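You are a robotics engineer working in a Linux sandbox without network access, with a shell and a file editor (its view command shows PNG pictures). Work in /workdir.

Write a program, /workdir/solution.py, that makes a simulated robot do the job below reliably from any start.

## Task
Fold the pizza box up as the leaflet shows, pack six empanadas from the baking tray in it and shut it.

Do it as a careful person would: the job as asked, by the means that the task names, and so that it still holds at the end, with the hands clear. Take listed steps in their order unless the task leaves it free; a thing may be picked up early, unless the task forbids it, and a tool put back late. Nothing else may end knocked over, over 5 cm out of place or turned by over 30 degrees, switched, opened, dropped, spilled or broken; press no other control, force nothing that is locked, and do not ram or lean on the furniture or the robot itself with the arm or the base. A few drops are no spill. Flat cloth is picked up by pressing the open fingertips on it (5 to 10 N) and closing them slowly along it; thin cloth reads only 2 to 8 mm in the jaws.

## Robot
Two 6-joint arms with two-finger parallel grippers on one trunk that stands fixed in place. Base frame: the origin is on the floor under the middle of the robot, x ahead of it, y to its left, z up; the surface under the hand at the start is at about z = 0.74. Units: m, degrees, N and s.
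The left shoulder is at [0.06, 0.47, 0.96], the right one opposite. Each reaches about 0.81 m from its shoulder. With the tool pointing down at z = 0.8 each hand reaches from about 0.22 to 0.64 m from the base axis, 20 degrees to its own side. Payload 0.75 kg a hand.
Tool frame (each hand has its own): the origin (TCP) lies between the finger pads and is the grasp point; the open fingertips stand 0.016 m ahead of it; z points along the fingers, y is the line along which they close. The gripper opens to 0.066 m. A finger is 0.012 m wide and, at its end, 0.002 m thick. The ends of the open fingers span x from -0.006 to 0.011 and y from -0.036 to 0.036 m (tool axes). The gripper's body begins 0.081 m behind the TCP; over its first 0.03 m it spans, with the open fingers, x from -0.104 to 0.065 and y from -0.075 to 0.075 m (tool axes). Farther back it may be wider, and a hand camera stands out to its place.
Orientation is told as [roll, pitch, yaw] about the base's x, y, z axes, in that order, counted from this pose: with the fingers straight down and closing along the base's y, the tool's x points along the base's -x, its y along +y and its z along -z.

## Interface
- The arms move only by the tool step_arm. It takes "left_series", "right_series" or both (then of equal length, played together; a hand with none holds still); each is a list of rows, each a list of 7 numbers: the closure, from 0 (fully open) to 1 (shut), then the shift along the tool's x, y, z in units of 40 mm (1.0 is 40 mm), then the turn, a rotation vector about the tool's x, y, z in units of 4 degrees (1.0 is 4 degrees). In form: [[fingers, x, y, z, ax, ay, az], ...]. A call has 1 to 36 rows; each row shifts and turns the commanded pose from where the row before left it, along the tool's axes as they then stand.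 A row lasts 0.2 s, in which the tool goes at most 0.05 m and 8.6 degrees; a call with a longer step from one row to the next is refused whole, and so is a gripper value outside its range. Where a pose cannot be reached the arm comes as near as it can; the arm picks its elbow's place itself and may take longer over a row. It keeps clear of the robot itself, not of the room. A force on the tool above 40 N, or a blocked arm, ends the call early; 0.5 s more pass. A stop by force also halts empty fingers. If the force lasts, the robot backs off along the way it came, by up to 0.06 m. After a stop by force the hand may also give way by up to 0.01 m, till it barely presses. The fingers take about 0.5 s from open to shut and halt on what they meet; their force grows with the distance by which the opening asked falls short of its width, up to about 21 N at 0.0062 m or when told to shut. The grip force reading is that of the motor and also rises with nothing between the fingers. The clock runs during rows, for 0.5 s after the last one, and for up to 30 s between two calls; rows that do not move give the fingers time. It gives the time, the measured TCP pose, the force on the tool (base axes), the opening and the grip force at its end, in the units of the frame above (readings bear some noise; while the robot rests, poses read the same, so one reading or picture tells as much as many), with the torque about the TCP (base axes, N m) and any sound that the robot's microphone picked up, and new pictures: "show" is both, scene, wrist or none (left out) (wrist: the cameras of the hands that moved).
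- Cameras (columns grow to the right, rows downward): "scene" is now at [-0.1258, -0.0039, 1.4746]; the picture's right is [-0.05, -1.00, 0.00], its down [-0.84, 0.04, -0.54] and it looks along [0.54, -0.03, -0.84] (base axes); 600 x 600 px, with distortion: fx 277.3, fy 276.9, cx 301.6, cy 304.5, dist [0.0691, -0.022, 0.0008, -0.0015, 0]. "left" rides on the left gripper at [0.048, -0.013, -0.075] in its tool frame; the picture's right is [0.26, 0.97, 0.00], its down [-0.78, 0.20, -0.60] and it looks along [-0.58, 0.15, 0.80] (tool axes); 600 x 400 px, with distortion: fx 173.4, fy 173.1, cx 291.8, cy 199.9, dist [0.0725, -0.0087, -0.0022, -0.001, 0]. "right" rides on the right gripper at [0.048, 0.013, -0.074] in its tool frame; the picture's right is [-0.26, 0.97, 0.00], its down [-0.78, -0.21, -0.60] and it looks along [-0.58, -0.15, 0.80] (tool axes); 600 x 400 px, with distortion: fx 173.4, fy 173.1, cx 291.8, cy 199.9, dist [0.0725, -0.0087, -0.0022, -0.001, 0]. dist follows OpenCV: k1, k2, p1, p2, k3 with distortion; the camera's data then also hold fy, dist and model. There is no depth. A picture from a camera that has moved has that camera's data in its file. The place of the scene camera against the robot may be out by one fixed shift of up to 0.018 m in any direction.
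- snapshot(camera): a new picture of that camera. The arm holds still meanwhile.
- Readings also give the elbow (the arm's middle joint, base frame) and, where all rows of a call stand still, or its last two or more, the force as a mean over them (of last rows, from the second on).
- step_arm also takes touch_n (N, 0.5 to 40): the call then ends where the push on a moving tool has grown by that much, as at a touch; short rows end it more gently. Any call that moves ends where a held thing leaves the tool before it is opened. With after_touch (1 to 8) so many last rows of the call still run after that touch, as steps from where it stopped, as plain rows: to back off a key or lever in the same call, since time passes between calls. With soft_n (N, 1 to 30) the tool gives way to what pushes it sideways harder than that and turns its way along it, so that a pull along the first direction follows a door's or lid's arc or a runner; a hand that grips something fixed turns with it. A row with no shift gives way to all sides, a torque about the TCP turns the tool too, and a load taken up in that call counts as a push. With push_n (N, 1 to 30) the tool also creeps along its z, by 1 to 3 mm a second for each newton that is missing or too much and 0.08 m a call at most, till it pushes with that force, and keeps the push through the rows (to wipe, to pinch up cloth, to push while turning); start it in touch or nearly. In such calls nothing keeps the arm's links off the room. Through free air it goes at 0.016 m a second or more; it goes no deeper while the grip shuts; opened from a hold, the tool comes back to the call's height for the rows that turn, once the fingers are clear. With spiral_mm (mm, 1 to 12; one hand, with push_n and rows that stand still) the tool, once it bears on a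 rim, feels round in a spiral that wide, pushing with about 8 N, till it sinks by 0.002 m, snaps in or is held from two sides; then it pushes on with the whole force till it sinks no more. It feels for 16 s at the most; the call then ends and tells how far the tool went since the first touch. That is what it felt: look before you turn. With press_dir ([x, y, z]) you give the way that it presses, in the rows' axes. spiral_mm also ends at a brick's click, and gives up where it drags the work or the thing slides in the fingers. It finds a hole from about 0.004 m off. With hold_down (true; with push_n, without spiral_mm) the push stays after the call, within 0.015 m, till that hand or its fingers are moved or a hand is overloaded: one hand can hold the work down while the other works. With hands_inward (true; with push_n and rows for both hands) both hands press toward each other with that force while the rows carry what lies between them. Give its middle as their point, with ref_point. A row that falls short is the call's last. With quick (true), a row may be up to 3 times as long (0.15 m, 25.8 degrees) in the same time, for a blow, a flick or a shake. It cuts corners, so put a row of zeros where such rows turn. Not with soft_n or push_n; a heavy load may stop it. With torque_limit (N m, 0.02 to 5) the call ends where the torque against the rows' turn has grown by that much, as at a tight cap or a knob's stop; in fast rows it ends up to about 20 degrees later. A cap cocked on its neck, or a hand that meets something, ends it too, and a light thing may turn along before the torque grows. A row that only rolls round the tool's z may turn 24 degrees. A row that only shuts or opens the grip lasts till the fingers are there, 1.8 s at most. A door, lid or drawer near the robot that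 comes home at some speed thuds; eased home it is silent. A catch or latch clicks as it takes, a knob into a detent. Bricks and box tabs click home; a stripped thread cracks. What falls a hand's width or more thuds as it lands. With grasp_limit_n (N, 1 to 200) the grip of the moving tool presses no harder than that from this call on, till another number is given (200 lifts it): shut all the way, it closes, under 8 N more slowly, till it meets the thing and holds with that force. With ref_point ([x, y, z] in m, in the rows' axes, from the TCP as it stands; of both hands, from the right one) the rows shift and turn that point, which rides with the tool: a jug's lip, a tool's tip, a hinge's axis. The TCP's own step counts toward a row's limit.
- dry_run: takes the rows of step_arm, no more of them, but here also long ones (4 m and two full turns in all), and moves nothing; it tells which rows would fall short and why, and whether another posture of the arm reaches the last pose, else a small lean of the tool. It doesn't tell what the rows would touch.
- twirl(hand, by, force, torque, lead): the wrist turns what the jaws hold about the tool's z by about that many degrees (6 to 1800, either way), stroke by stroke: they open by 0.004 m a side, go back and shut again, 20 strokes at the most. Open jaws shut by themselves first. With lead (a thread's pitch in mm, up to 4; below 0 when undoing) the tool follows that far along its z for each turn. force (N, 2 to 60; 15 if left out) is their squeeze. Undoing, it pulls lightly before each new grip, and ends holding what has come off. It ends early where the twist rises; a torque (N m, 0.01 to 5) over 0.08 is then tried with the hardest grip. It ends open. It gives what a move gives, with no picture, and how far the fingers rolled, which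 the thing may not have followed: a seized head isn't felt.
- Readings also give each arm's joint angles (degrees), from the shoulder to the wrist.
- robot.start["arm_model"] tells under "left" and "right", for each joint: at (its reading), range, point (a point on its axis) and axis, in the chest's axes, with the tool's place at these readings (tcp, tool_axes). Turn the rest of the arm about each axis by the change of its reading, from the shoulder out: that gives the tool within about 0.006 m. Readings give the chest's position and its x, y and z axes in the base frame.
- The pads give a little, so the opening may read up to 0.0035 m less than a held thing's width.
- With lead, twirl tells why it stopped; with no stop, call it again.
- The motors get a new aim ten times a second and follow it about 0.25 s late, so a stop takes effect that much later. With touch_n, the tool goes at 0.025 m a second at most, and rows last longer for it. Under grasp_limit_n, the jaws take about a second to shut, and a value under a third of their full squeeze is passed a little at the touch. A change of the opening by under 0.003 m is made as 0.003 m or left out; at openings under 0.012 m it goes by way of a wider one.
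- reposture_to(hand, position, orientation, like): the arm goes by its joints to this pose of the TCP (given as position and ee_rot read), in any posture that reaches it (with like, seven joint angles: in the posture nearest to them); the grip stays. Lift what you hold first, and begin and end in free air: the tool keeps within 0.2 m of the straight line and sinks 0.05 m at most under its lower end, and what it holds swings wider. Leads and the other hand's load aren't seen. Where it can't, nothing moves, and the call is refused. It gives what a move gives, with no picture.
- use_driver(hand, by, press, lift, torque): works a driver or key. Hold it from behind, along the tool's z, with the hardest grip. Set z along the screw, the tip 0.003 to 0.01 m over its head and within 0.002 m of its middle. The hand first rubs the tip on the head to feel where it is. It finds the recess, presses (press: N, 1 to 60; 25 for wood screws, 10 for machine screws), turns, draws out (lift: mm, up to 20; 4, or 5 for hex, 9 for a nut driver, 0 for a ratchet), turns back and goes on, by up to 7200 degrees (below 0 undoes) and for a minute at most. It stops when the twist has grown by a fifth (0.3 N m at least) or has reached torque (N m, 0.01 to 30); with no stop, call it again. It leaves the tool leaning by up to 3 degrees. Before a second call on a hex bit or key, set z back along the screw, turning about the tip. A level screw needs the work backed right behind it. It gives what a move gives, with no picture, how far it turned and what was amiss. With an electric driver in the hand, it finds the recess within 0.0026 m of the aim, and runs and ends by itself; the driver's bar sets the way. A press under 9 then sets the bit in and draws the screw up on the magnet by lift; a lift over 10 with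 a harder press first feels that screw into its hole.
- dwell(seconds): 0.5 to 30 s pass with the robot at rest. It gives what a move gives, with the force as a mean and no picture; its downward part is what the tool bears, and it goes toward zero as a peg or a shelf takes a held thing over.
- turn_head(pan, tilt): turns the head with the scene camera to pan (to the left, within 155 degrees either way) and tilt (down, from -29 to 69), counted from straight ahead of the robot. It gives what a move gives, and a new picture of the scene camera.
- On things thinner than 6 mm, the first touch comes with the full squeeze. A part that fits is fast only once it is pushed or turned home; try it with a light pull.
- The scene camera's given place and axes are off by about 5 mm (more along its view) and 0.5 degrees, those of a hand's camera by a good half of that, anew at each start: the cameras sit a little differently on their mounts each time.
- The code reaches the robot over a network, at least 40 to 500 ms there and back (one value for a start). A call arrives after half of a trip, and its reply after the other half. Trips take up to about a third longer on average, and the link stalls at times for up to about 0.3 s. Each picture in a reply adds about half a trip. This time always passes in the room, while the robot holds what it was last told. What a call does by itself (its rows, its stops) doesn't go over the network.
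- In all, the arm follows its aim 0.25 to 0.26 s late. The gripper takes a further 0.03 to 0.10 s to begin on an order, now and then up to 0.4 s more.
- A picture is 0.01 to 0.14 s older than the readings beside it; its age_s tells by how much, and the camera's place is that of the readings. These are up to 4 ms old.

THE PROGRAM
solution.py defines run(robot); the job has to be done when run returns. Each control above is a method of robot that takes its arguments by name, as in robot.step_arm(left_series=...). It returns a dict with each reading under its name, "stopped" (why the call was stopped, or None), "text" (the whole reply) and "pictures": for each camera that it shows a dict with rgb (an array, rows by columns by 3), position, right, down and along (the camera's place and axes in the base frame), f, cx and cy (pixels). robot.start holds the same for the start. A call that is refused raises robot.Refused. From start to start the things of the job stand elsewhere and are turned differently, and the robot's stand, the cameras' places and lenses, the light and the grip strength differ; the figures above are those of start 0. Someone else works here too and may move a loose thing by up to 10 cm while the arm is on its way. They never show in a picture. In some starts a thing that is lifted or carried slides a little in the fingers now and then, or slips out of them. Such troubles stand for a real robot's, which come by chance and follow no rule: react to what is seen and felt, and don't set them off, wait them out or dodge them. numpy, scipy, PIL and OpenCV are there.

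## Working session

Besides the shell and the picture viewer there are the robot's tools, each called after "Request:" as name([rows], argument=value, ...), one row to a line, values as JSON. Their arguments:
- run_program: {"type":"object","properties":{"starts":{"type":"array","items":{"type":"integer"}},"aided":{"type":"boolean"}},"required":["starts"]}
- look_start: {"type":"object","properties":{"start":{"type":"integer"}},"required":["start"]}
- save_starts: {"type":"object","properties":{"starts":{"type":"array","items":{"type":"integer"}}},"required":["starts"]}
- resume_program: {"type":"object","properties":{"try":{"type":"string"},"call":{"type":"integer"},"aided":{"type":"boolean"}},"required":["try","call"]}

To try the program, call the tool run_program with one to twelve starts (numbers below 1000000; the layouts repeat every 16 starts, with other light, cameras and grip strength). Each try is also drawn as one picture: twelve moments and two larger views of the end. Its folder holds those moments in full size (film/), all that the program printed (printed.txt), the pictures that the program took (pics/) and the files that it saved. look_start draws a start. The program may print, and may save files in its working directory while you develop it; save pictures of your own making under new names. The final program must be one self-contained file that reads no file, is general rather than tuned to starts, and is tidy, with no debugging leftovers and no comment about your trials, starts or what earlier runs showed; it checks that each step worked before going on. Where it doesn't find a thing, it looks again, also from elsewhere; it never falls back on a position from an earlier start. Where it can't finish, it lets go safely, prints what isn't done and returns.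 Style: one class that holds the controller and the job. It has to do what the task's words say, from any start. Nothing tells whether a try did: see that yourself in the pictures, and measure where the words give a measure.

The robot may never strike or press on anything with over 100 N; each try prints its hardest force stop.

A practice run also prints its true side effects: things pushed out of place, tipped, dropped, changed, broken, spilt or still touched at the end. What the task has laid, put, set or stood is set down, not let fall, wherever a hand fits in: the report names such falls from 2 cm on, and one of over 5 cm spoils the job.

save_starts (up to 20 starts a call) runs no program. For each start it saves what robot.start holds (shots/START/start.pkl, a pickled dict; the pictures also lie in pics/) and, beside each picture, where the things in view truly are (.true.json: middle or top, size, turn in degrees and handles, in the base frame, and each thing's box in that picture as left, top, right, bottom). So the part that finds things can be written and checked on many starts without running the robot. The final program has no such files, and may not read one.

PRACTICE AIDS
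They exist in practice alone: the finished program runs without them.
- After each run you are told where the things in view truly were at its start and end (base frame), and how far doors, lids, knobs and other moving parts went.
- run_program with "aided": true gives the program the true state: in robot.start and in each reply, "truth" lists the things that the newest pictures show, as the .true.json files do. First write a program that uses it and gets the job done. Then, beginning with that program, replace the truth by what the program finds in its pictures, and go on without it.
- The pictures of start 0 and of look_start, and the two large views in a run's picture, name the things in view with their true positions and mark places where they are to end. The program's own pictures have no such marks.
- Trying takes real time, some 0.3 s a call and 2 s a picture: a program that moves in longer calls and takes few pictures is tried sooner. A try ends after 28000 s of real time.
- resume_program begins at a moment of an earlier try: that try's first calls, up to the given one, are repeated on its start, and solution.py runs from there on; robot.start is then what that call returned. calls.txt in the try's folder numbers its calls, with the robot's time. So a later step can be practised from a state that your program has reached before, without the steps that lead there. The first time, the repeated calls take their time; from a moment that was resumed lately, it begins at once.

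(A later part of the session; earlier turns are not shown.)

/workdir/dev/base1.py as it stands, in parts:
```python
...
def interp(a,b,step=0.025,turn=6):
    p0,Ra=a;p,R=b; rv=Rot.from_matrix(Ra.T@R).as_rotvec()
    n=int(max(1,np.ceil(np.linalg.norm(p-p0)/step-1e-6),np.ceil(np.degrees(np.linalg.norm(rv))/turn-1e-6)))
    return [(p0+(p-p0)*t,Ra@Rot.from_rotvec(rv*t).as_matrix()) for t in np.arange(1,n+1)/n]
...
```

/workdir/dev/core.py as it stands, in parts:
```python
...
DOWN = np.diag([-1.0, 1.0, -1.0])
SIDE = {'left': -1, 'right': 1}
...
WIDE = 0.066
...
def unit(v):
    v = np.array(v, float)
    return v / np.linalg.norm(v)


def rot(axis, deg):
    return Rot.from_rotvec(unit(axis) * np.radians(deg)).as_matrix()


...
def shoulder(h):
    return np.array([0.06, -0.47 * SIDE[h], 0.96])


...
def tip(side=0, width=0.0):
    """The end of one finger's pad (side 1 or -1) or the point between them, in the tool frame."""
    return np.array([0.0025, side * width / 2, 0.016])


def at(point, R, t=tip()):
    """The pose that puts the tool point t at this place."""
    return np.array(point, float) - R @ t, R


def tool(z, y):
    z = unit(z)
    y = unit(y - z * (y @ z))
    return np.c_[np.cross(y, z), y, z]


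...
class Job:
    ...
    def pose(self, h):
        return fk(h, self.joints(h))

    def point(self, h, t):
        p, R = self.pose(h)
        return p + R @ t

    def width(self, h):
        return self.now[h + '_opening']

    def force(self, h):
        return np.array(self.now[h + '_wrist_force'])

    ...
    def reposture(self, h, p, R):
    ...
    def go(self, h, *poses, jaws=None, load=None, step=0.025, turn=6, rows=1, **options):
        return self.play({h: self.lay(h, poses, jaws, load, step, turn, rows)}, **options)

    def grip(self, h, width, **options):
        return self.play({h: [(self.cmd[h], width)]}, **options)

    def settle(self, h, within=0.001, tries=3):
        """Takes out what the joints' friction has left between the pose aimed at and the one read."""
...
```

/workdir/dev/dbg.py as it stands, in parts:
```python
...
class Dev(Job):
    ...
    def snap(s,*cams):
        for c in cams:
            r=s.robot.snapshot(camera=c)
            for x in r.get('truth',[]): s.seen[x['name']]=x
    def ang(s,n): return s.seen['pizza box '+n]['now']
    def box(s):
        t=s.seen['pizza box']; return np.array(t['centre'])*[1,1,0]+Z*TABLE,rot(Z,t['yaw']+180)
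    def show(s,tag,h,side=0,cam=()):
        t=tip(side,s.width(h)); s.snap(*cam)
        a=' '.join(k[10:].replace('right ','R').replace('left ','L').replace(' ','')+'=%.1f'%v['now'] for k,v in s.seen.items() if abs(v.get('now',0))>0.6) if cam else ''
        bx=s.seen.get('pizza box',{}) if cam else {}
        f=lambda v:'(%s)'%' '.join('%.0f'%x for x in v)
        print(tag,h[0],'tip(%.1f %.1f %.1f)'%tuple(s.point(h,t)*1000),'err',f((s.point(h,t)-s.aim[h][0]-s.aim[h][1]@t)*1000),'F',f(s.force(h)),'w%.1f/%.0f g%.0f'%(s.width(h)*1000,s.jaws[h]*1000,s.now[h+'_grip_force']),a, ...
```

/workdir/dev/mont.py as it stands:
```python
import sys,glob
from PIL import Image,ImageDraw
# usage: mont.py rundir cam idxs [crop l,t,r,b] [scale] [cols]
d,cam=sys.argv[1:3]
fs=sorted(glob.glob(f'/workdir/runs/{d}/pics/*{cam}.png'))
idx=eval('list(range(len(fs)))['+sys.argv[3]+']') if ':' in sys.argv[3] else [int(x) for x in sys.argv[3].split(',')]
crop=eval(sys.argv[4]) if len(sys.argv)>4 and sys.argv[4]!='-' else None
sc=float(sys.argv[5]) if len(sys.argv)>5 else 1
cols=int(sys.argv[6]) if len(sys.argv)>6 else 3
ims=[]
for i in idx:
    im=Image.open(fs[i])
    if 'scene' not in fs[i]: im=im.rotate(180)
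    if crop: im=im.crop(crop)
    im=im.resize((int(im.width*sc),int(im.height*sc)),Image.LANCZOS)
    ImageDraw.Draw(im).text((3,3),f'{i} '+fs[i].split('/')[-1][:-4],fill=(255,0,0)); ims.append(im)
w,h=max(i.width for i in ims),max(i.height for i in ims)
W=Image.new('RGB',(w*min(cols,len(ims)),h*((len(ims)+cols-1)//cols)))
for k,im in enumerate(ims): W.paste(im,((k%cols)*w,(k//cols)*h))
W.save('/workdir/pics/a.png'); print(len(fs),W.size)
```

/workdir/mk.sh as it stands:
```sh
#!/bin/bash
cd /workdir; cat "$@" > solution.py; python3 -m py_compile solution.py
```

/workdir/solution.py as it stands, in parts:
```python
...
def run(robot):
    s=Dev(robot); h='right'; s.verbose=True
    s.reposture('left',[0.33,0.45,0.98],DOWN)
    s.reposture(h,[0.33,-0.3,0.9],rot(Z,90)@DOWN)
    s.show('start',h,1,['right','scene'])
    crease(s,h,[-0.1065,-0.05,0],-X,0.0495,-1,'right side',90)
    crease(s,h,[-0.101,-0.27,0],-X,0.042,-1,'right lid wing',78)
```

```bash
cd /workdir && cat > dev/fold.py <<'E'
from scipy.optimize import brentq
def bear(s,h,P,R,side,w,F,jaws=None,**k):
    t=tip(side,w)
    for _ in range(2):
        ok=s.go(h,at(P,R,t),jaws=jaws,load=(Z*s.push+s.H,t),**k)
        if ok or 'left the tool' not in s.now['stopped']: break
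    s.push=np.clip(s.push+0.4*(F-s.force(h)[2]),0.4*F,1.25*F)
    P[2]=s.point(h,t)[2]
    return ok
def edge(L,d,th,al):
    th,al=np.radians([th,al]); u=d+L*np.cos(th)+0.0015*np.sin(th); v=-0.0015+L*np.sin(th)-0.0015*np.cos(th)
    return u*np.cos(al)+v*np.sin(al),-u*np.sin(al)+v*np.cos(al)
def gap(L,d,th,al):
    if th<=al+90: return edge(L,d,th,al)[0]
    th,al=np.radians([th,al]); return ((d*np.sin(th)+0.0015*np.cos(th))+0.0015)/np.sin(th-al)
def away(s,h,P,side):
    w=s.width(h); R=s.aim[h][1]; s.H=Z*0; P=s.point(h,tip(side,w))
    s.go(h,at(P+Z*0.003,R,tip(side,w)),rows=3); s.go(h,at(P+Z*0.010,R,tip(side,WIDE)),jaws=[WIDE],step=0.004,rows=3)
def over(s,h,pose,z=0.86,jaws=None):
    p,R=s.aim[h]; z=max(z,pose[0][2])
    s.go(h,(np.r_[p[:2],max(z,p[2])],R),(np.r_[pose[0][:2],z],pose[1]),jaws=jaws,step=0.04,turn=8); s.go(h,pose)
def lift(s,h,K,n,L,side,name,F=26,H=3,pre=0.0095):
    c,B=s.box(); n=B@np.array(n,float); K=c+B@np.array(K,float); ax=np.cross(n,Z); s.H=n*0
    RR=lambda a: rot(ax,a)@tool(-Z,-n*side)
    w=WIDE; I,O=tip(side,w),tip(-side,w); E=K+n*(L+0.004); log=[]
    over(s,h,at(E+Z*0.014,RR(2),O),jaws=w); s.settle(h,tries=2)
    P=E-n*w; s.go(h,at(P+Z*0.002,RR(2),I),load=(Z*3,I),step=0.004); zi=s.point(h,I)[2]
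    s.go(h,at(E+Z*0.008,RR(-7),O))
    s.go(h,at(E-Z*0.001,RR(-7),O),load=(Z*3,O),step=0.004); zo=s.point(h,O)[2]
    lev=-np.degrees((zi-zo)/w); E[2]=zo; E=E-n*0.007
    s.go(h,at(E,RR(-7),O),load=(Z*2,O),step=0.003)
    P=E-n*w; P[2]=zi
    s.go(h,at(P,RR(lev-0.3),I),load=(Z*10,I*[1,0.3,1]),turn=1.5)
    P=s.point(h,I); s.push=F-5
    bear(s,h,P,RR(lev),side,w,F,rows=2); w=s.width(h); s.H=n*H
    bear(s,h,P,RR(lev+0.2),side,w-0.001,F,jaws=w-pre-0.001,rows=3); log.append('%.1f/%.0f'%(s.width(h)*1000,s.now[h+'_grip_force']))
    d=s.width(h)-L; last=s.width(h); P+=n*(w-0.001-last)
    for a in (2,5,9,13,18,24,31,38,45):
        al=np.radians(a); wg=d*np.cos(al)+np.sqrt(L*L-(d*np.sin(al))**2)
        w=s.width(h)+wg-last; last=wg
        bear(s,h,P,RR(lev+a),side,w,F,jaws=w-np.interp(a,[13,24],[pre,0.007]),turn=2); log.append('%d:%.1f/%.0f/%.0f'%(a,s.width(h)*1000,s.now[h+'_grip_force'],s.force(h)[2]))
        if s.now[h+'_grip_force']<3 or s.width(h)<L-0.002: break
        P+=n*max(0,w-s.width(h))
    away(s,h,P,side)
    s.go(h,at(P+Z*0.08,RR(0),tip(side,WIDE))); s.snap(h,'scene'); print(name,'lev%.1f'%lev,' '.join(log[-4:]),'-> %.1f'%s.ang(name),np.round(s.box()[0][:2]*1000))
def bend(s,h,K,n,L,side,name,top):
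    th=th0=s.ang(name); F=np.interp(th0,[10,40],[24,16]); H=np.interp(th0,[10,40],[3,1])
    c,B=s.box(); n=B@np.array(n,float); K=c+B@np.array(K,float); ax=np.cross(n,Z); log=[]
    RR=lambda a: rot(ax,a)@tool(-Z,-n*side)
    a0=np.interp(th0,[5,20],[-2,0]); d=min(L*0.92,WIDE-0.004-edge(L,0,th0,0)[0]); w=min(WIDE,edge(L,d,th0,0)[0]+0.007); I=tip(side,w)
    P=K-n*d; s.H=n*0
    over(s,h,at(P+Z*max(0.012,L*np.sin(np.radians(th0))+0.008),RR(a0),I),jaws=w); s.settle(h,tries=2)
    s.go(h,at(P+Z*0.008,RR(a0),I),at(P+Z*0.002,RR(a0),I),load=(Z*5,I),step=0.006)
    P=s.point(h,I); s.push=F-4; bear(s,h,P,RR(a0),side,w,F,rows=2)
    d=(K-P)@n; log.append('d%.0f'%(d*1000))
    wg,up=edge(L,d,th0,a0); s.H=n*H
    pre=lambda dl: np.interp(dl,[10,20,35,60],[0.008,0.0065,0.004,0.002])
    bear(s,h,P,RR(a0),side,wg,F,jaws=[wg-pre(th0)],rows=3)
    def note(a,th,wg):
        s.snap(h) if s.verbose else 0
        log.append('%d:%.0f[%.0f] %.0f/%.0f/%.0f'%(a,th,s.ang(name),(s.width(h)-wg)*1000,s.now[h+'_grip_force'],s.force(h)[2]))
    for a in (6,15,25,35,45):
        th=min(top,brentq(lambda t:edge(L,d,t,a)[1]-up,a-5,a+90) if edge(L,d,a+90,a)[1]>up else a+90)
        wg=gap(L,d,th,a)
        bear(s,h,P,RR(a),side,wg,F,jaws=[wg-pre(th-a)],turn=2.5); note(a,th,wg)
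    if th-45>45:
        s.H=n*0
        while th<top and edge(L,d,min(top,th+12),45)[0]>0.002:
            th=min(top,th+12); wg=gap(L,d,th,45)
            bear(s,h,P,RR(45),side,wg,F,jaws=[max(0,wg-0.003)],rows=3); note(45,th,wg)
    away(s,h,P,side)
    s.go(h,at(P+Z*0.02,RR(20),tip(side,WIDE)),at(P+Z*0.08,RR(0),tip(side,WIDE))); s.snap(h,'scene'); print(name,' '.join(log),'-> %.1f'%s.ang(name),np.round(s.box()[0][:2]*1000))
def drag(s,h,spot,goal,R):
    c,B=s.box(); P=c+B@np.array(spot,float); t=tip(); v=np.r_[np.array(goal)-c[:2],0]
    over(s,h,at(P+Z*0.015,R),jaws=0.03); s.settle(h,tries=1)
    s.go(h,at(P+Z*0.002,R),load=(Z*10,t),step=0.005); P=s.point(h,t)
    s.go(h,at(P+v,R),load=(Z*10+unit(v)*3,t),step=0.008)
    s.go(h,at(P+v+Z*0.004,R),at(P+v+Z*0.08,R)); s.snap(h,'scene'); print('drag',np.round(c[:2]*1000),'->',np.round(s.box()[0][:2]*1000),s.seen['pizza box']['yaw'])
def crease(s,h,K,n,L,side,name,want,home):
    for k in range(8):
        s.snap(h,'scene')
        if s.ang(name)>want-3: break
        if np.linalg.norm(s.box()[0][:2]-home)>0.012: drag(s,h,[0,-0.06 if K[1]>-0.15 else -0.25,0],home,s.aim[h][1])
        if s.ang(name)<4: lift(s,h,K,n,L,side,name)
        else: bend(s,h,K,n,L,side,name,min(168,14+want/0.58))
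E
cat > dev/t.py <<'E'
def run(robot):
    s=Dev(robot); h='right'; s.verbose=True
    s.reposture('left',[0.33,0.45,0.98],DOWN)
    s.reposture(h,[0.33,-0.3,0.9],rot(Z,90)@DOWN)
    s.show('start',h,1,['right','scene'])
    crease(s,h,[-0.1065,-0.07,0],-X,0.0495,-1,'right side',90,[0.41,-0.11])
    crease(s,h,[0.1065,-0.07,0],X,0.0495,1,'left side',90,[0.40,-0.11])
E
./mk.sh dev/core.py dev/dbg.py dev/fold.py dev/t.py
```

```text
(no output)
```

Request:
run_program(starts=[0], aided=true)

```text
start 0: the program ran to its end; ended at 552 s after 418 calls; force stops 0; side effects: pizza box is still touched; picture: runs/037_start0/film.png
truly, at the start (base frame, m): pizza box middle [0.43, -0.1, 0.741], turned -180.0 degrees; empanada middle [0.49, 0.329, 0.757], turned -161.0 degrees; pizza box inside top [0.43, -0.102, 0.743], turned -180.0 degrees; empanada middle [0.427, 0.233, 0.757], turned 10.0 degrees; empanada middle [0.407, 0.307, 0.757], turned 21.0 degrees; empanada middle [0.51, 0.255, 0.757], turned 18.0 degrees; empanada middle [0.593, 0.277, 0.757], turned -168.0 degrees; empanada middle [0.574, 0.351, 0.757], turned 8.0 degrees; pizza box right side middle [0.299, -0.1, 0.741], turned to 0.0 degrees (shut 90.0, open 0.0); baking tray middle [0.5, 0.292, 0.746], turned -75.0 degrees; pizza box right front ear middle [0.299, 0.037, 0.741], turned to -0.0 degrees (shut 90.0, open 0.0); pizza box front wall middle [0.43, 0.036, 0.741], turned to -0.0 degrees (shut 90.0, open 0.0); pizza box wall top middle [0.43, 0.064, 0.741], turned to 0.0 degrees (shut 90.0, open 0.0); pizza box inner wall middle [0.43, 0.091, 0.741], turned to 0.0 degrees (shut 90.0, open 0.0); pizza box right back ear middle [0.299, -0.236, 0.741], turned to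 0.0 degrees (shut 90.0, open 0.0); pizza box back wall middle [0.43, -0.237, 0.741], turned to -0.0 degrees (shut 90.0, open 0.0)
truly, at the end (base frame, m): pizza box middle [0.413, -0.106, 0.871], turned -179.0 degrees; empanada middle [0.49, 0.329, 0.757], turned -161.0 degrees; pizza box inside top [0.415, -0.108, 0.872], turned -179.0 degrees; empanada middle [0.427, 0.233, 0.757], turned 10.0 degrees; empanada middle [0.407, 0.307, 0.757], turned 21.0 degrees; empanada middle [0.51, 0.255, 0.757], turned 18.0 degrees; empanada middle [0.593, 0.277, 0.757], turned -168.0 degrees; empanada middle [0.574, 0.351, 0.757], turned 8.0 degrees; pizza box left side middle [0.488, -0.105, 0.793], turned to 93.6 degrees (shut 90.0, open 0.0); pizza box left back ear middle [0.498, -0.234, 0.777], turned to -41.2 degrees (shut 90.0, open 0.0); pizza box back wall middle [0.414, -0.242, 0.87], turned to -1.1 degrees (shut 90.0, open 0.0); pizza box right side middle [0.38, -0.106, 0.976], turned to 87.3 degrees (shut 90.0, open 0.0); pizza box right back ear middle [0.377, -0.241, 0.981], turned to -13.0 degrees (shut 90.0, open 0.0); pizza box lid middle [0.411, -0.373, 0.868], turned to -0.4 degrees (shut 90.0, open 0.0); pizza box front wall middle [0.413, 0.03, 0.871], turned to 0.1 degrees (shut 90.0, open 0.0); pizza box left lid wing middle [0.473, -0.376, 0.763], turned to 1.3 degrees (shut 90.0, open 0.0)
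truly, parts that move: pizza box right side turns from 90 (shut) to 0 (open) degrees: 0 at the start, 0 to 148.4 on the way, 87.3 at the end; pizza box right front ear turns from 90 (shut) to 0 (open) degrees: -0 at the start, -28.5 to 0.1 on the way, -12.7 at the end; pizza box front wall turns from 90 (shut) to 0 (open) degrees: -0 at the start, -0 to 0.4 on the way, 0.1 at the end; pizza box wall top turns from 90 (shut) to 0 (open) degrees: 0 at the start, 0 to 0 on the way, 0 at the end; pizza box inner wall turns from 90 (shut) to 0 (open) degrees: 0 at the start, 0 to 0 on the way, 0 at the end; pizza box right back ear turns from 90 (shut) to 0 (open) degrees: 0 at the start, -28.8 to 0.2 on the way, -13 at the end; pizza box back wall turns from 90 (shut) to 0 (open) degrees: -0 at the start, -1.6 to 0.4 on the way, -1.1 at the end; pizza box right lid wing turns from 90 (shut) to 0 (open) degrees: 0 at the start, 0 to 0.1 on the way, 0.1 at the end
e commanded pose is now the measured one']
right side d14 6:18[19] -3/10/23 15:30[30] -3/7/22 25:43[43] -3/7/21 35:55[54] -4/4/21 45:67[28] -6/9/19 -> 28.2 [ 426. -109.]
drag [ 426. -109.] -> [ 416. -112.] -180.0
  >> ['stopped in row 4 (right hand): the held thing left the tool; the commanded pose is now the measured one']
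right side d16 6:36[37] -4/0/23 15:49[48] -4/3/21 25:62[62] -4/3/16 35:76[75] -4/0/17 45:89[87] -4/1/11 -> 47.0 [ 431. -111.]
drag [ 431. -111.] -> [ 415. -114.] 180.0
right side d26 6:58[56] -4/0/17 15:75[69] -1/0/15 25:95[91] -2/0/14 35:125[115] -3/0/15 45:135[125] -2/0/14 45:147[131] -3/3/15 -> 74.0 [ 435. -112.]
drag [ 435. -112.] -> [ 415. -115.] -180.0
right side d46 6:96[92] -1/2/17 15:105[104] -2/1/13 25:115[113] -1/1/12 35:125[125] -2/1/14 45:135[134] -3/0/15 45:147[139] -3/7/17 45:159[143] 0/7/19 45:168[146] 1/8/19 -> 85.6 [ 434. -112.]
drag [ 434. -112.] -> [ 416. -113.] -180.0
right side d44 6:96[94] -1/0/18 15:105[106] -2/2/15 25:115[115] -2/2/14 35:125[124] -1/0/15 45:135[128] -4/0/16 45:147[140] -4/2/18 45:159[145] 0/7/19 45:168[147] 1/8/18 -> 87.0 [ 427. -113.]
drag [ 427. -113.] -> [ 412. -114.] 180.0
right side d45 6:96[96] -2/2/14 15:105[104] -1/1/14 25:115[115] -1/0/14 35:125[126] -3/1/12 45:135[136] -3/0/14 45:147[142] -2/2/17 45:159[146] 0/8/18 45:168[148] 4/8/19 -> 88.1 [ 426. -113.]
drag [ 426. -113.] -> [ 405. -113.] 180.0
left side lev-2.7 9:57.3/20/25 13:56.9/20/26 18:54.5/10/9 24:44.6/0/29 -> 4.5 [ 397. -113.]
  >> ['stopped in row 4 (right hand): the held thing left the tool; the commanded pose is now the measured one']
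left side d13 6:15[16] -2/13/18 15:26[25] -5/6/20 25:38[37] -5/5/23 35:50[49] -5/4/22 45:62[26] -11/0/18 -> 25.6 [ 391. -111.]
  >> ['stopped in row 4 (right hand): the held thing left the tool; the commanded pose is now the measured one']
left side d19 6:34[35] -1/6/16 15:47[48] -2/2/19 25:61[64] -2/1/19 35:75[79] -3/0/19 45:89[91] -3/1/20 -> 49.5 [ 384. -109.]
drag [ 384. -109.] -> [ 391. -108.] -180.0
  >> ['stopped in row 3 (right hand): the held thing left the tool; the commanded pose is now the measured one']
left side d29 6:61[62] -2/0/12 15:79[81] -2/0/15 25:106[106] -2/0/14 35:125[124] -2/1/9 45:135[135] -2/0/24 45:147[138] -1/7/19 -> 78.8 [ 376. -109.]
drag [ 376. -109.] -> [ 391. -107.] -179.0
left side d51 6:96[98] 1/6/12 15:105[111] 0/4/14 25:115[119] -0/1/15 35:125[129] -1/0/15 45:135[138] -3/1/24 45:147[146] -1/8/21 45:159[159] 0/11/16 45:168[161] 4/20/14 -> 93.6 [ 413. -106.]
```

View /workdir/runs/037_start0/film.png

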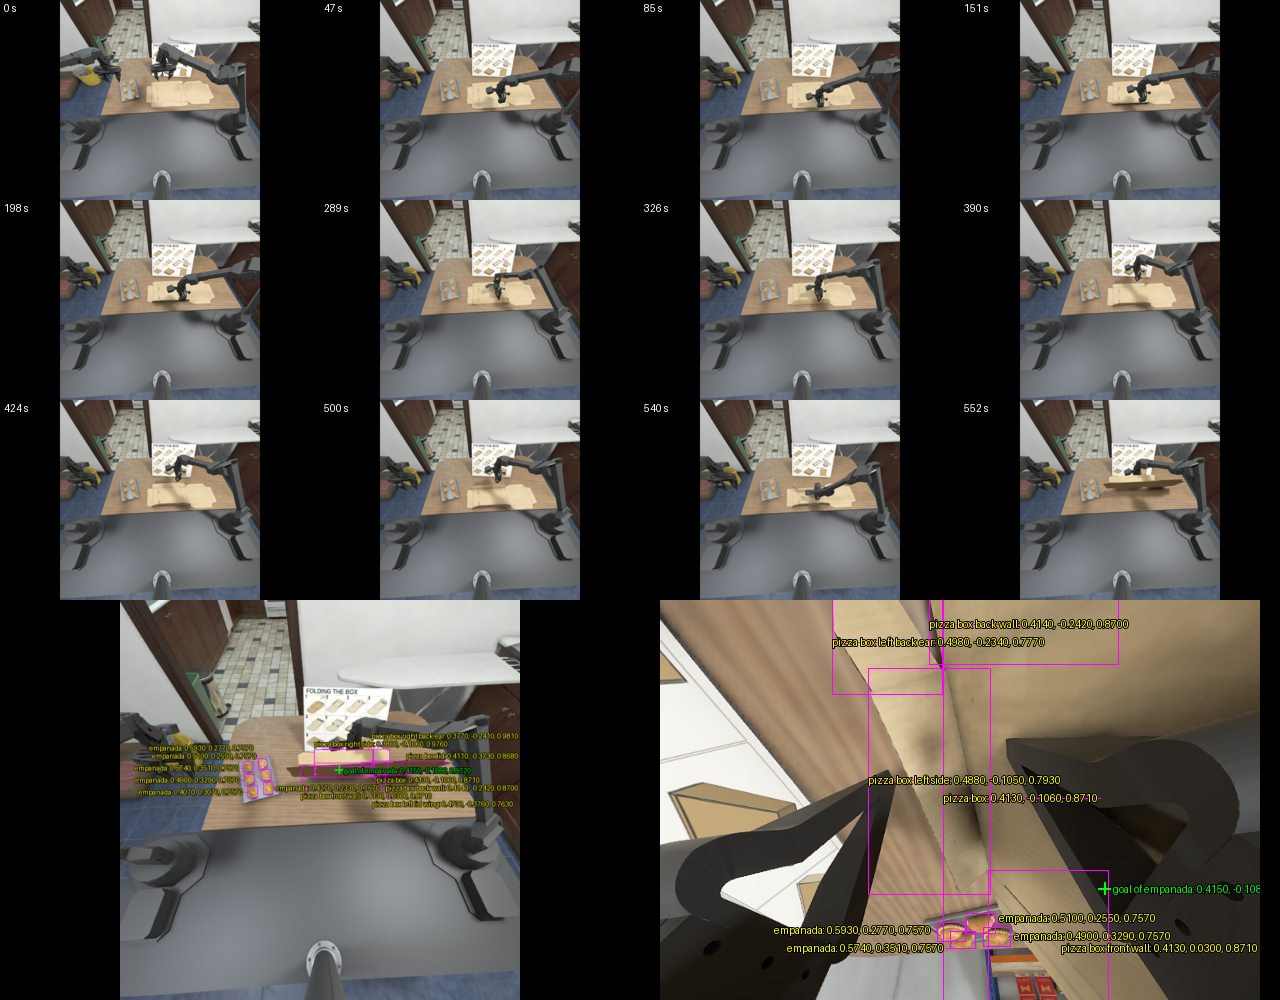

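```bash
cd /workdir && ls runs/037_start0/pics/*right.png | wc -l; python3 dev/mont.py 037_start0 right -12,-10,-8,-6,-5,-4,-3,-2,-1 - 0.7 3; tail -22 runs/037_start0/calls.txt | cut -c1-150
```

```text
102
102 (1260, 840)
397 526.1 s snapshot
398 528.0 s step_arm
399 528.4 s snapshot
400 530.4 s step_arm
401 530.8 s snapshot
402 532.7 s step_arm
403 533.1 s snapshot
404 535.0 s step_arm
405 535.4 s snapshot
406 537.3 s step_arm
407 537.7 s snapshot
408 539.5 s step_arm
409 539.9 s snapshot
410 541.6 s step_arm
411 542.0 s snapshot
412 543.7 s step_arm
413 546.2 s step_arm
414 548.9 s step_arm
415 549.3 s snapshot
416 550.0 s snapshot
417 550.6 s snapshot
418 551.1 s snapshot
```

View /workdir/pics/a.png

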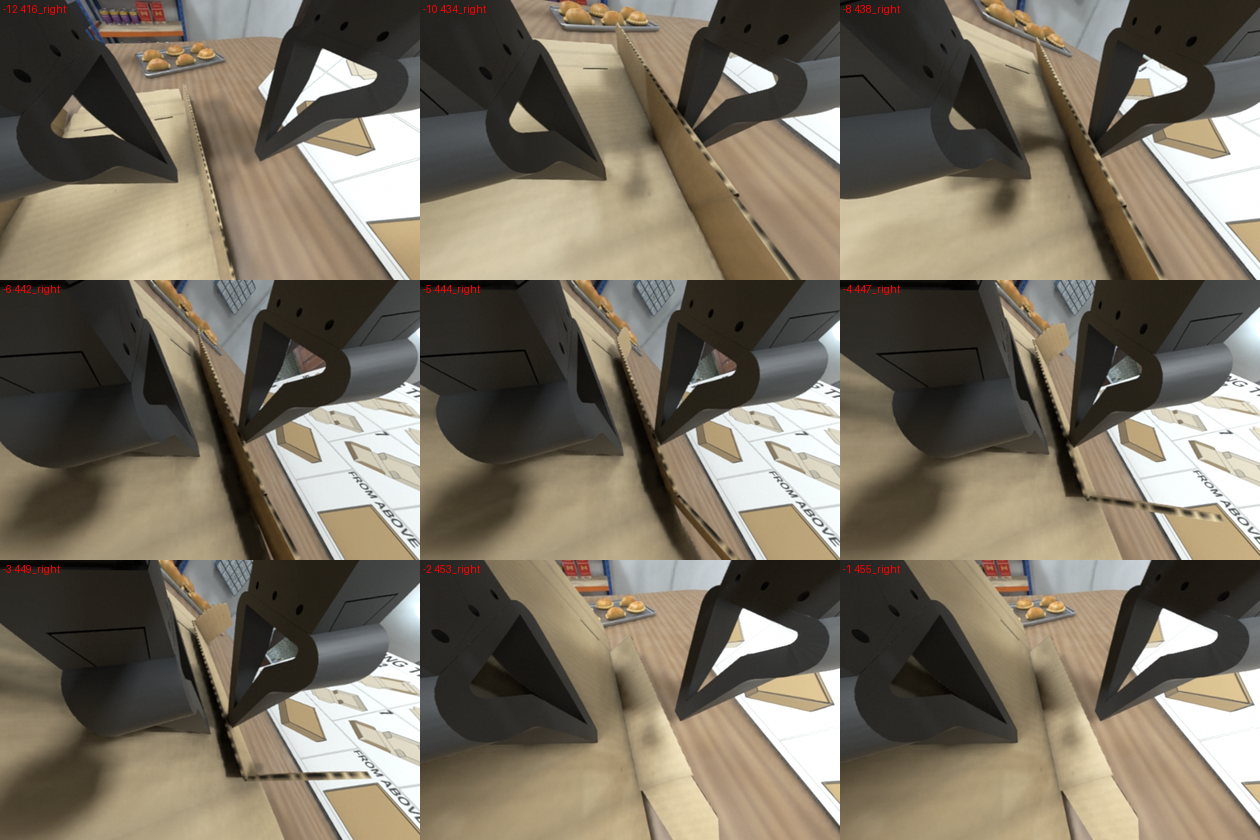

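```bash
cd /workdir && sed -n 376,397p runs/037_start0/calls.txt | tr '\n' ';'; cat > dev/two.py <<'E'
def leaning(h,p,least=0):
    v=(p-shoulder(h))*[1,1,0]; u=unit(v)
    a=max(np.radians(least),np.arcsin(np.clip((np.linalg.norm(v)-0.535)/0.2156,0,0.75)))
    return tool(u*np.sin(a)-Z*np.cos(a),np.cross(Z,u))
def hold(s,h,spot,F=15,least=20):
    c,B=s.box(); P=c+B@np.array(spot,float); R=leaning(h,P,least); t=np.array([0.011,0,0.016])
    over(s,h,at(P+Z*0.02,R,t),jaws=0.03); s.settle(h,tries=1)
    s.go(h,at(P+Z*0.002,R,t),load=(Z*4,t),step=0.006); P=s.point(h,t)
    s.go(h,at(P,R,t),load=(Z*F,t),rows=3); s.show('hold',h)
def rise(s,h,z=0.88,jaws=None):
    p,R=s.aim[h]; s.go(h,(p+Z*0.004,R),(np.r_[p[:2],z],R),jaws=jaws)
def park(s,h):
    rise(s,h); p=np.array([0.33,-0.3*SIDE[h]-0.08,0.92]); s.go(h,(p,leaning(h,p)),step=0.04,turn=8)
def ear(s,h,sx,sy,name,top=150):
    s.snap(h,'scene'); c,B=s.box(); K=c+B@np.array([sx*0.1065,sy*0.1085,0.049]); t=np.array([0.0025,0,-0.004])
    def pt(a):
        a=np.radians(a); e=np.cos(a)*sy*Y-np.sin(a)*sx*X; m=-np.sin(a)*sy*Y-np.cos(a)*sx*X
        return K+B@(0.036*e-0.011*m)
    A=np.r_[np.arange(min(s.ang(name),60)-25,top,12),top]; P=[pt(a) for a in A]
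    R=leaning(h,max(P,key=lambda p:np.linalg.norm((p-shoulder(h))[:2])),8)
    over(s,h,at(P[0],R,t),jaws=0.0); s.settle(h,tries=1)
    s.go(h,*[at(p,R,t) for p in P]); s.settle(h,tries=1); s.show('ear',h,0,[h])
    s.go(h,*[at(pt(a),R,t) for a in (top-20,top-40,top-60,top-75)]); rise(s,h,0.85); s.show('ear done',h,0,[h,'scene'])
def chain(s,h,x=-0.02):
    s.snap(h,'scene'); c,B=s.box(); n=B@Y; ax=np.cross(n,Z); side=-1
    RR=lambda a: rot(ax,a)@tool(-Z,-n*side)
    O=tip(-side,WIDE); K=c+B@np.array([x,0.111,0]); L=0.1038; E=K+n*(L+0.005)
    over(s,h,at(E+Z*0.012,RR(-6),O),jaws=WIDE); s.settle(h,tries=2)
    s.go(h,at(E-Z*0.001,RR(-6),O),load=(Z*3,O),step=0.004); E[2]=s.point(h,O)[2]; s.show('down',h,-side)
    s.go(h,at(E-n*0.007,RR(-6),O),load=(Z*2+n*3,O),step=0.003); E=s.point(h,O); s.show('touch',h,-side,[h])
    s.go(h,at(E,RR(-6),O),load=(Z*2+n*12,O),rows=3); s.show('push',h,-side,[h]); K=E-n*L
    for a,r,N in ((4,1,12),(10,.997,12),(18,.99,12),(27,.98,11),(38,.97,9),(52,.96,7),(70,.95,5),(88,.94,3)):
        e=n*np.cos(np.radians(a))+Z*np.sin(np.radians(a))
        s.go(h,at(K+e*L*r,RR(-6-a/6),O),load=(e*N+np.cross(e,ax)*3,O),step=0.005); s.show('arc%d'%a,h,-side,[h])
    p,R=s.aim[h]; s.go(h,(p+n*0.03,R),(p+n*0.09+Z*0.01,R)); s.show('back',h,0,[h,'scene'])
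def roll(s,h,x=-0.02):
    s.snap(h,'scene'); c,B=s.box(); n=B@Y; ax=np.cross(n,Z); side=-1
    RR=lambda a: rot(ax,a)@tool(-Z,-n*side)
    K=c+B@np.array([x,0.111,0.0015]); dirn=lambda a: n*np.cos(np.radians(a))+Z*np.sin(np.radians(a))
    I=tip(side,WIDE); a0=min(60,s.ang('front wall'))-12
    first=[at(K+dirn(a)*0.088+dirn(a-90)*0.004,RR(-25),I) for a in np.linspace(a0,90,6)]
    over(s,h,(first[0][0]+n*0.03,first[0][1]),z=0.88,jaws=WIDE); s.go(h,*first,step=0.01); s.settle(h,tries=1); s.show('up',h,side,[h])
    for a in (120,150,180):
        s.go(h,*[at(K+Z*0.049+dirn(b)*0.042+dirn(b-90)*0.002,RR(-25+(b-90)/9),I) for b in (a-15,a)],step=0.006,load=(dirn(a-90)*6,I)); s.show('top%d'%a,h,side,[h])
    for a in (190,205,220,235,250,262,270):
        P=K+Z*0.049-n*0.007+dirn(a)*0.036+dirn(a-90)*0.0015; al=np.interp(a,[180,250],[-15,0])
        w=min(WIDE,(K+n*0.002-P)@n/np.cos(np.radians(al)))
        s.go(h,at(P,RR(al),tip(side,w)),jaws=[w-0.002],rows=3,load=(Z*4*np.cos(np.radians(a-180)),tip(side,w))); s.show('in%d'%a,h,side,[h])
    s.grip(h,0.002); s.show('shut',h,side,[h])
    s.grip(h,0.03); rise(s,h); s.show('done',h,side,[h,'scene'])
E
cat > dev/t.py <<'E'
def run(robot):
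    s=Dev(robot); h='right'; s.verbose=False
    s.reposture(h,[0.45,-0.2,0.87],rot(Z,90)@DOWN)
    s.show('start',h,1,['right','scene'])
    bend(s,h,[0.1065,-0.07,0],X,0.0495,1,'left side',149)
    drag(s,h,[0,-0.06,0],[0.38,-0.09],s.aim[h][1])
    hold(s,'right',[-0.02,-0.09,0])
    s.reposture('left',[0.33,0.2,0.92],DOWN)
    ear(s,'left',-1,1,'right front ear')
    ear(s,'left',1,1,'left front ear')
    hold(s,'right',[-0.02,-0.06,0],F=20,least=25)
    chain(s,'left')
    roll(s,'left')
E
./mk.sh dev/core.py dev/dbg.py dev/fold.py dev/two.py dev/t.py
```

```text
376 499.0 s step_arm;377 499.4 s snapshot;378 499.9 s snapshot;379 500.5 s snapshot;380 501.1 s snapshot;381 503.2 s step_arm;382 504.9 s step_arm;383 506.1 s step_arm;384 507.6 s step_arm;385 509.3 s step_arm;386 511.2 s step_arm;387 511.6 s snapshot;388 512.2 s snapshot;389 514.1 s step_arm;390 515.4 s step_arm;391 516.5 s step_arm;392 517.6 s step_arm;393 520.5 s step_arm;394 521.9 s step_arm;395 523.5 s step_arm;396 525.6 s step_arm;397 526.1 s snapshot;
```

Request:
resume_program(try="037_start0", call=386, aided=true)

```text
start 0: the program ran to its end; ended at 682 s after 123 calls; force stops 2, the hardest at 55 N; side effects: pizza box is still touched; picture: runs/038_start0/film.png
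truly, at the start (base frame, m): pizza box middle [0.43, -0.1, 0.741], turned -180.0 degrees; empanada middle [0.49, 0.329, 0.757], turned -161.0 degrees; pizza box inside top [0.43, -0.102, 0.743], turned -180.0 degrees; empanada middle [0.427, 0.233, 0.757], turned 10.0 degrees; empanada middle [0.407, 0.307, 0.757], turned 21.0 degrees; empanada middle [0.51, 0.255, 0.757], turned 18.0 degrees; empanada middle [0.593, 0.277, 0.757], turned -168.0 degrees; empanada middle [0.574, 0.351, 0.757], turned 8.0 degrees; pizza box right side middle [0.299, -0.1, 0.741], turned to 0.0 degrees (shut 90.0, open 0.0); baking tray middle [0.5, 0.292, 0.746], turned -75.0 degrees; pizza box right front ear middle [0.299, 0.037, 0.741], turned to -0.0 degrees (shut 90.0, open 0.0); pizza box front wall middle [0.43, 0.036, 0.741], turned to -0.0 degrees (shut 90.0, open 0.0); pizza box wall top middle [0.43, 0.064, 0.741], turned to 0.0 degrees (shut 90.0, open 0.0); pizza box inner wall middle [0.43, 0.091, 0.741], turned to 0.0 degrees (shut 90.0, open 0.0); pizza box right back ear middle [0.299, -0.236, 0.741], turned to 0.0 degrees (shut 90.0, open 0.0); pizza box back wall middle [0.43, -0.237, 0.741], turned to -0.0 degrees (shut 90.0, open 0.0)
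truly, at the end (base frame, m): pizza box middle [0.387, -0.104, 0.741], turned 179.0 degrees; empanada middle [0.49, 0.329, 0.757], turned -161.0 degrees; pizza box inside top [0.387, -0.106, 0.743], turned 179.0 degrees; empanada middle [0.427, 0.233, 0.757], turned 10.0 degrees; empanada middle [0.407, 0.307, 0.757], turned 21.0 degrees; empanada middle [0.51, 0.255, 0.757], turned 18.0 degrees; empanada middle [0.593, 0.277, 0.757], turned -168.0 degrees; empanada middle [0.574, 0.351, 0.757], turned 8.0 degrees; pizza box back wall middle [0.384, -0.24, 0.741], turned to 0.0 degrees (shut 90.0, open 0.0); pizza box right side middle [0.274, -0.102, 0.765], turned to 74.8 degrees (shut 90.0, open 0.0); pizza box left side middle [0.495, -0.107, 0.766], turned to 86.0 degrees (shut 90.0, open 0.0); pizza box right back ear middle [0.265, -0.236, 0.763], turned to -12.9 degrees (shut 90.0, open 0.0); pizza box front wall middle [0.39, 0.032, 0.742], turned to 0.5 degrees (shut 90.0, open 0.0); pizza box left back ear middle [0.497, -0.242, 0.766], turned to -11.0 degrees (shut 90.0, open 0.0); pizza box right front ear middle [0.279, 0.036, 0.765], turned to 2.0 degrees (shut 90.0, open 0.0); pizza box wall top middle [0.391, 0.06, 0.742], turned to -1.2 degrees (shut 90.0, open 0.0)
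truly, parts that move: pizza box right side turns from 90 (shut) to 0 (open) degrees: 0 at the start, 0 to 148.4 on the way, 74.8 at the end; pizza box right front ear turns from 90 (shut) to 0 (open) degrees: -0 at the start, -28.5 to 4.3 on the way, 2 at the end; pizza box front wall turns from 90 (shut) to 0 (open) degrees: -0 at the start, -1.4 to 1.8 on the way, 0.5 at the end; pizza box wall top turns from 90 (shut) to 0 (open) degrees: 0 at the start, -1.3 to 10.8 on the way, -1.2 at the end; pizza box inner wall turns from 90 (shut) to 0 (open) degrees: 0 at the start, 0 to 12.5 on the way, 3.2 at the end; pizza box right back ear turns from 90 (shut) to 0 (open) degrees: 0 at the start, -28.8 to 0.2 on the way, -12.9 at the end; pizza box back wall turns from 90 (shut) to 0 (open) degrees: -0 at the start, -1.6 to 0.4 on the way, 0 at the end; pizza box right lid wing turns from 90 (shut) to 0 (open) degrees: 0 at the start, 0 to 0.2 on the way, 0.2 at the end
3 118.3 770.2) err (0 0 0) F (-4 6 8) w65.9/66 g1 Lbackear=-11.0 Lside=86.0 Rbackear=-12.9 Rside=74.7 Lfrontear=-1.4 Rfrontear=2.0 innerwall=3.1 walltop=-1.2 (387 -104) 179.0 
top120 l tip(359.1 -20.6 836.6) err (-9 -8 9) F (-7 9 2) w65.7/66 g0 Lbackear=-11.0 Lside=86.0 Rbackear=-12.9 Rside=74.7 Lfrontear=-1.4 Rfrontear=2.0 innerwall=3.1 walltop=-1.2 (387 -104) 179.0 
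top150 l tip(362.1 -31.3 817.2) err (-5 -2 4) F (-6 10 1) w65.7/66 g0 Lbackear=-11.0 Lside=86.0 Rbackear=-12.9 Rside=74.7 Lfrontear=-1.4 Rfrontear=2.0 innerwall=3.1 walltop=-1.2 (387 -104) 179.0 
top180 l tip(366.8 -33.0 793.9) err (-0 2 1) F (-8 10 2) w65.7/66 g0 Lbackear=-11.0 Lside=86.0 Rbackear=-12.9 Rside=74.7 Lfrontear=-1.4 Rfrontear=2.0 innerwall=3.1 walltop=-1.2 (387 -104) 179.0 
in190 l tip(368.1 -34.6 788.7) err (1 1 3) F (-8 11 2) w43.6/44 g0 Lbackear=-11.0 Lside=86.0 Rbackear=-12.9 Rside=74.7 Lfrontear=-1.4 Rfrontear=2.0 innerwall=3.1 walltop=-1.2 (387 -104) 179.0 
in205 l tip(369.2 -32.5 780.9) err (2 0 4) F (-9 12 2) w40.6/41 g0 Lbackear=-11.0 Lside=86.0 Rbackear=-12.9 Rside=74.7 Lfrontear=-1.4 Rfrontear=2.0 innerwall=3.2 walltop=-1.2 (387 -104) 179.0 
in220 l tip(369.9 -28.8 773.9) err (3 0 5) F (-9 13 3) w37.6/36 g0 Lbackear=-11.0 Lside=86.0 Rbackear=-12.9 Rside=74.7 Lfrontear=-1.4 Rfrontear=2.0 innerwall=3.2 walltop=-1.2 (387 -104) 179.0 
in235 l tip(369.9 -21.3 768.7) err (2 -0 7) F (-6 10 3) w28.1/29 g0 Lbackear=-11.0 Lside=86.0 Rbackear=-12.9 Rside=74.7 Lfrontear=-1.4 Rfrontear=2.0 innerwall=3.2 walltop=-1.2 (387 -104) 179.0 
in250 l tip(371.3 -14.6 765.8) err (4 -1 9) F (-9 13 2) w21.1/21 g0 Lbackear=-11.0 Lside=86.0 Rbackear=-12.9 Rside=74.7 Lfrontear=-1.3 Rfrontear=2.0 innerwall=3.2 walltop=-1.2 (387 -104) 179.0 
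in262 l tip(369.5 -7.7 761.8) err (2 -2 7) F (7 -12 -6) w13.1/13 g0 Lbackear=-11.0 Lside=86.0 Rbackear=-12.9 Rside=74.7 Lfrontear=-1.3 Rfrontear=2.0 innerwall=3.2 walltop=-1.2 (387 -104) 179.0 
in270 l tip(369.5 -4.7 762.3) err (2 -4 8) F (9 -16 -5) w8.3/9 g0 Lbackear=-11.0 Lside=86.0 Rbackear=-12.9 Rside=74.8 Lfrontear=-1.3 Rfrontear=2.0 innerwall=3.2 walltop=-1.2 (387 -104) 179.0 
shut l tip(369.9 -1.6 762.5) err (2 -3 8) F (6 -10 -3) w2.5/2 g0 Lbackear=-11.0 Lside=86.0 Rbackear=-12.9 Rside=74.8 Lfrontear=-1.3 Rfrontear=2.0 innerwall=3.2 walltop=-1.2 (387 -104) 179.0 
done l tip(368.9 -14.1 874.0) err (1 -2 10) F (1 -2 -4) w30.6/30 g0 Lbackear=-11.0 Lside=86.0 Rbackear=-12.9 Rside=74.8 Lfrontear=-1.3 Rfrontear=2.0 innerwall=3.2 walltop=-1.2 (387 -104) 179.0
```

```bash
cd /workdir && sed -e 's/Lbackear=[-0-9.]* //; s/Rbackear=[-0-9.]* //' runs/038_start0/printed.txt | cut -c1-200 | head -36
```

```text
start r tip(429.9 -206.1 845.9) err (0 -0 -0) F (-10 -5 1) w29.5/30 g0 Lside=78.6 Rside=87.3 Lfrontear=-1.1 (391 -107) -179.0 
left side d47 6:96[79] 1/6/11 15:105[79] -1/4/12 25:115[79] -1/1/14 35:125[79] -2/0/16 45:135[79] -2/0/25 45:147[79] -0/9/21 45:149[79] -0/10/18 -> 84.8 [ 390. -111.]
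drag [ 390. -111.] -> [381. -98.] -178.0
hold r tip(369.8 -184.2 745.9) err (0 -0 -0) F (2 2 16) w29.6/30 g0 
ear l tip(300.4 -21.7 769.6) err (-1 -2 0) F (-2 2 -3) w0.0/0 g15 Lside=84.8 Rside=109.9 Lfrontear=-11.0 Rfrontear=1.0 walltop=1.2 (395 -108) 176.0 
ear done l tip(304.8 24.6 833.0) err (1 -2 -1) F (-0 0 -6) w0.0/0 g14 Lside=84.8 Rside=88.1 Lfrontear=-11.0 Rfrontear=1.9 walltop=1.1 (395 -108) 176.0 
ear l tip(521.9 -13.2 781.1) err (34 26 8) F (11 8 12) w0.0/0 g15 Lside=101.2 Rside=88.1 Lfrontear=15.0 frontwall=-1.4 Rfrontear=1.9 (395 -108) 176.0 
ear done l tip(462.3 -15.6 828.3) err (-25 -22 -7) F (0 -1 -5) w0.0/0 g15 Lside=86.1 Rside=88.0 Lfrontear=-1.4 Rfrontear=1.9 walltop=1.0 (388 -105) 178.0 
hold r tip(373.5 -157.8 746.3) err (0 -0 -0) F (-10 -10 32) w29.6/30 g0 
down l tip(367.2 114.7 740.9) err (-2 1 2) F (-7 7 12) w65.8/66 g1 
touch l tip(367.3 108.4 740.5) err (-1 1 -0) F (-7 13 6) w66.0/66 g1 Lside=86.1 Rside=87.9 Lfrontear=-1.4 Rfrontear=1.8 innerwall=1.1 walltop=1.0 (386 -106) 179.0 
push l tip(367.1 108.5 740.5) err (-0 0 -0) F (8 4 3) w66.0/66 g1 Lside=86.1 Rside=87.9 Lfrontear=-1.4 Rfrontear=1.8 innerwall=1.0 walltop=1.0 (386 -105) 179.0 
arc4 l tip(367.1 107.4 749.3) err (-0 -1 2) F (9 1 -6) w66.0/66 g1 Lside=86.1 Rside=86.0 Lfrontear=-1.4 frontwall=1.8 Rfrontear=1.9 innerwall=4.6 walltop=4.4 (386 -105) 179.0 
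arc10 l tip(366.9 104.7 759.7) err (-0 -2 1) F (11 -5 -6) w66.0/66 g1 Lside=86.1 Rside=80.2 Lfrontear=-1.4 frontwall=0.9 Rfrontear=2.3 innerwall=12.5 walltop=10.8 (386 -105) 179.0 
arc18 l tip(357.5 90.5 776.3) err (-10 -12 4) F (4 -5 -4) w65.7/66 g0 Lside=86.1 Rside=74.7 Lfrontear=-1.4 Rfrontear=2.1 innerwall=3.1 walltop=-1.3 (386 -105) 179.0 
arc27 l tip(358.6 80.8 790.7) err (-8 -14 4) F (1 -0 -5) w65.7/66 g0 Lside=86.1 Rside=74.7 Lfrontear=-1.4 Rfrontear=2.1 innerwall=3.1 walltop=-1.3 (386 -105) 179.0 
arc38 l tip(351.1 68.9 803.1) err (-16 -15 1) F (1 0 -5) w65.7/66 g0 Lside=86.1 Rside=74.7 Lfrontear=-1.4 Rfrontear=2.1 innerwall=3.1 walltop=-1.3 (386 -105) 179.0 
arc52 l tip(353.0 53.8 818.1) err (-13 -12 -1) F (-0 2 -5) w65.7/66 g0 Lside=86.1 Rside=74.7 Lfrontear=-1.4 Rfrontear=2.1 innerwall=3.1 walltop=-1.3 (386 -105) 179.0 
arc70 l tip(355.0 30.7 831.3) err (-11 -8 -2) F (-7 10 1) w65.7/66 g0 Lside=86.1 Rside=74.7 Lfrontear=-1.4 Rfrontear=2.0 innerwall=3.1 walltop=-1.3 (386 -105) 179.0 
arc88 l tip(355.9 2.3 836.2) err (-10 -6 -2) F (-4 7 2) w65.7/66 g0 Lside=86.1 Rside=74.7 Lfrontear=-1.4 Rfrontear=2.0 innerwall=3.1 walltop=-1.3 (386 -105) 179.0 
back l tip(364.8 64.7 860.0) err (-2 -2 0) F (8 -9 -2) w65.7/66 g0 Lside=86.1 Rside=74.7 Lfrontear=-1.4 Rfrontear=2.0 innerwall=3.1 walltop=-1.2 (386 -105) 179.0 
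  >> ['stopped in row 7 (left hand): the force on the tool passed its limit at 55 N (the readings are from after the ']
  >> ['stopped in row 3 (left hand): the force on the tool passed its limit at 45 N (the readings are from after the ']
up l tip(370.3 118.3 770.2) err (0 0 0) F (-4 6 8) w65.9/66 g1 Lside=86.0 Rside=74.7 Lfrontear=-1.4 Rfrontear=2.0 innerwall=3.1 walltop=-1.2 (387 -104) 179.0 
top120 l tip(359.1 -20.6 836.6) err (-9 -8 9) F (-7 9 2) w65.7/66 g0 Lside=86.0 Rside=74.7 Lfrontear=-1.4 Rfrontear=2.0 innerwall=3.1 walltop=-1.2 (387 -104) 179.0 
top150 l tip(362.1 -31.3 817.2) err (-5 -2 4) F (-6 10 1) w65.7/66 g0 Lside=86.0 Rside=74.7 Lfrontear=-1.4 Rfrontear=2.0 innerwall=3.1 walltop=-1.2 (387 -104) 179.0 
top180 l tip(366.8 -33.0 793.9) err (-0 2 1) F (-8 10 2) w65.7/66 g0 Lside=86.0 Rside=74.7 Lfrontear=-1.4 Rfrontear=2.0 innerwall=3.1 walltop=-1.2 (387 -104) 179.0 
in190 l tip(368.1 -34.6 788.7) err (1 1 3) F (-8 11 2) w43.6/44 g0 Lside=86.0 Rside=74.7 Lfrontear=-1.4 Rfrontear=2.0 innerwall=3.1 walltop=-1.2 (387 -104) 179.0 
in205 l tip(369.2 -32.5 780.9) err (2 0 4) F (-9 12 2) w40.6/41 g0 Lside=86.0 Rside=74.7 Lfrontear=-1.4 Rfrontear=2.0 innerwall=3.2 walltop=-1.2 (387 -104) 179.0 
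in220 l tip(369.9 -28.8 773.9) err (3 0 5) F (-9 13 3) w37.6/36 g0 Lside=86.0 Rside=74.7 Lfrontear=-1.4 Rfrontear=2.0 innerwall=3.2 walltop=-1.2 (387 -104) 179.0 
in235 l tip(369.9 -21.3 768.7) err (2 -0 7) F (-6 10 3) w28.1/29 g0 Lside=86.0 Rside=74.7 Lfrontear=-1.4 Rfrontear=2.0 innerwall=3.2 walltop=-1.2 (387 -104) 179.0 
in250 l tip(371.3 -14.6 765.8) err (4 -1 9) F (-9 13 2) w21.1/21 g0 Lside=86.0 Rside=74.7 Lfrontear=-1.3 Rfrontear=2.0 innerwall=3.2 walltop=-1.2 (387 -104) 179.0 
in262 l tip(369.5 -7.7 761.8) err (2 -2 7) F (7 -12 -6) w13.1/13 g0 Lside=86.0 Rside=74.7 Lfrontear=-1.3 Rfrontear=2.0 innerwall=3.2 walltop=-1.2 (387 -104) 179.0 
in270 l tip(369.5 -4.7 762.3) err (2 -4 8) F (9 -16 -5) w8.3/9 g0 Lside=86.0 Rside=74.8 Lfrontear=-1.3 Rfrontear=2.0 innerwall=3.2 walltop=-1.2 (387 -104) 179.0 
shut l tip(369.9 -1.6 762.5) err (2 -3 8) F (6 -10 -3) w2.5/2 g0 Lside=86.0 Rside=74.8 Lfrontear=-1.3 Rfrontear=2.0 innerwall=3.2 walltop=-1.2 (387 -104) 179.0 
done l tip(368.9 -14.1 874.0) err (1 -2 10) F (1 -2 -4) w30.6/30 g0 Lside=86.0 Rside=74.8 Lfrontear=-1.3 Rfrontear=2.0 innerwall=3.2 walltop=-1.2 (387 -104) 179.0 
```

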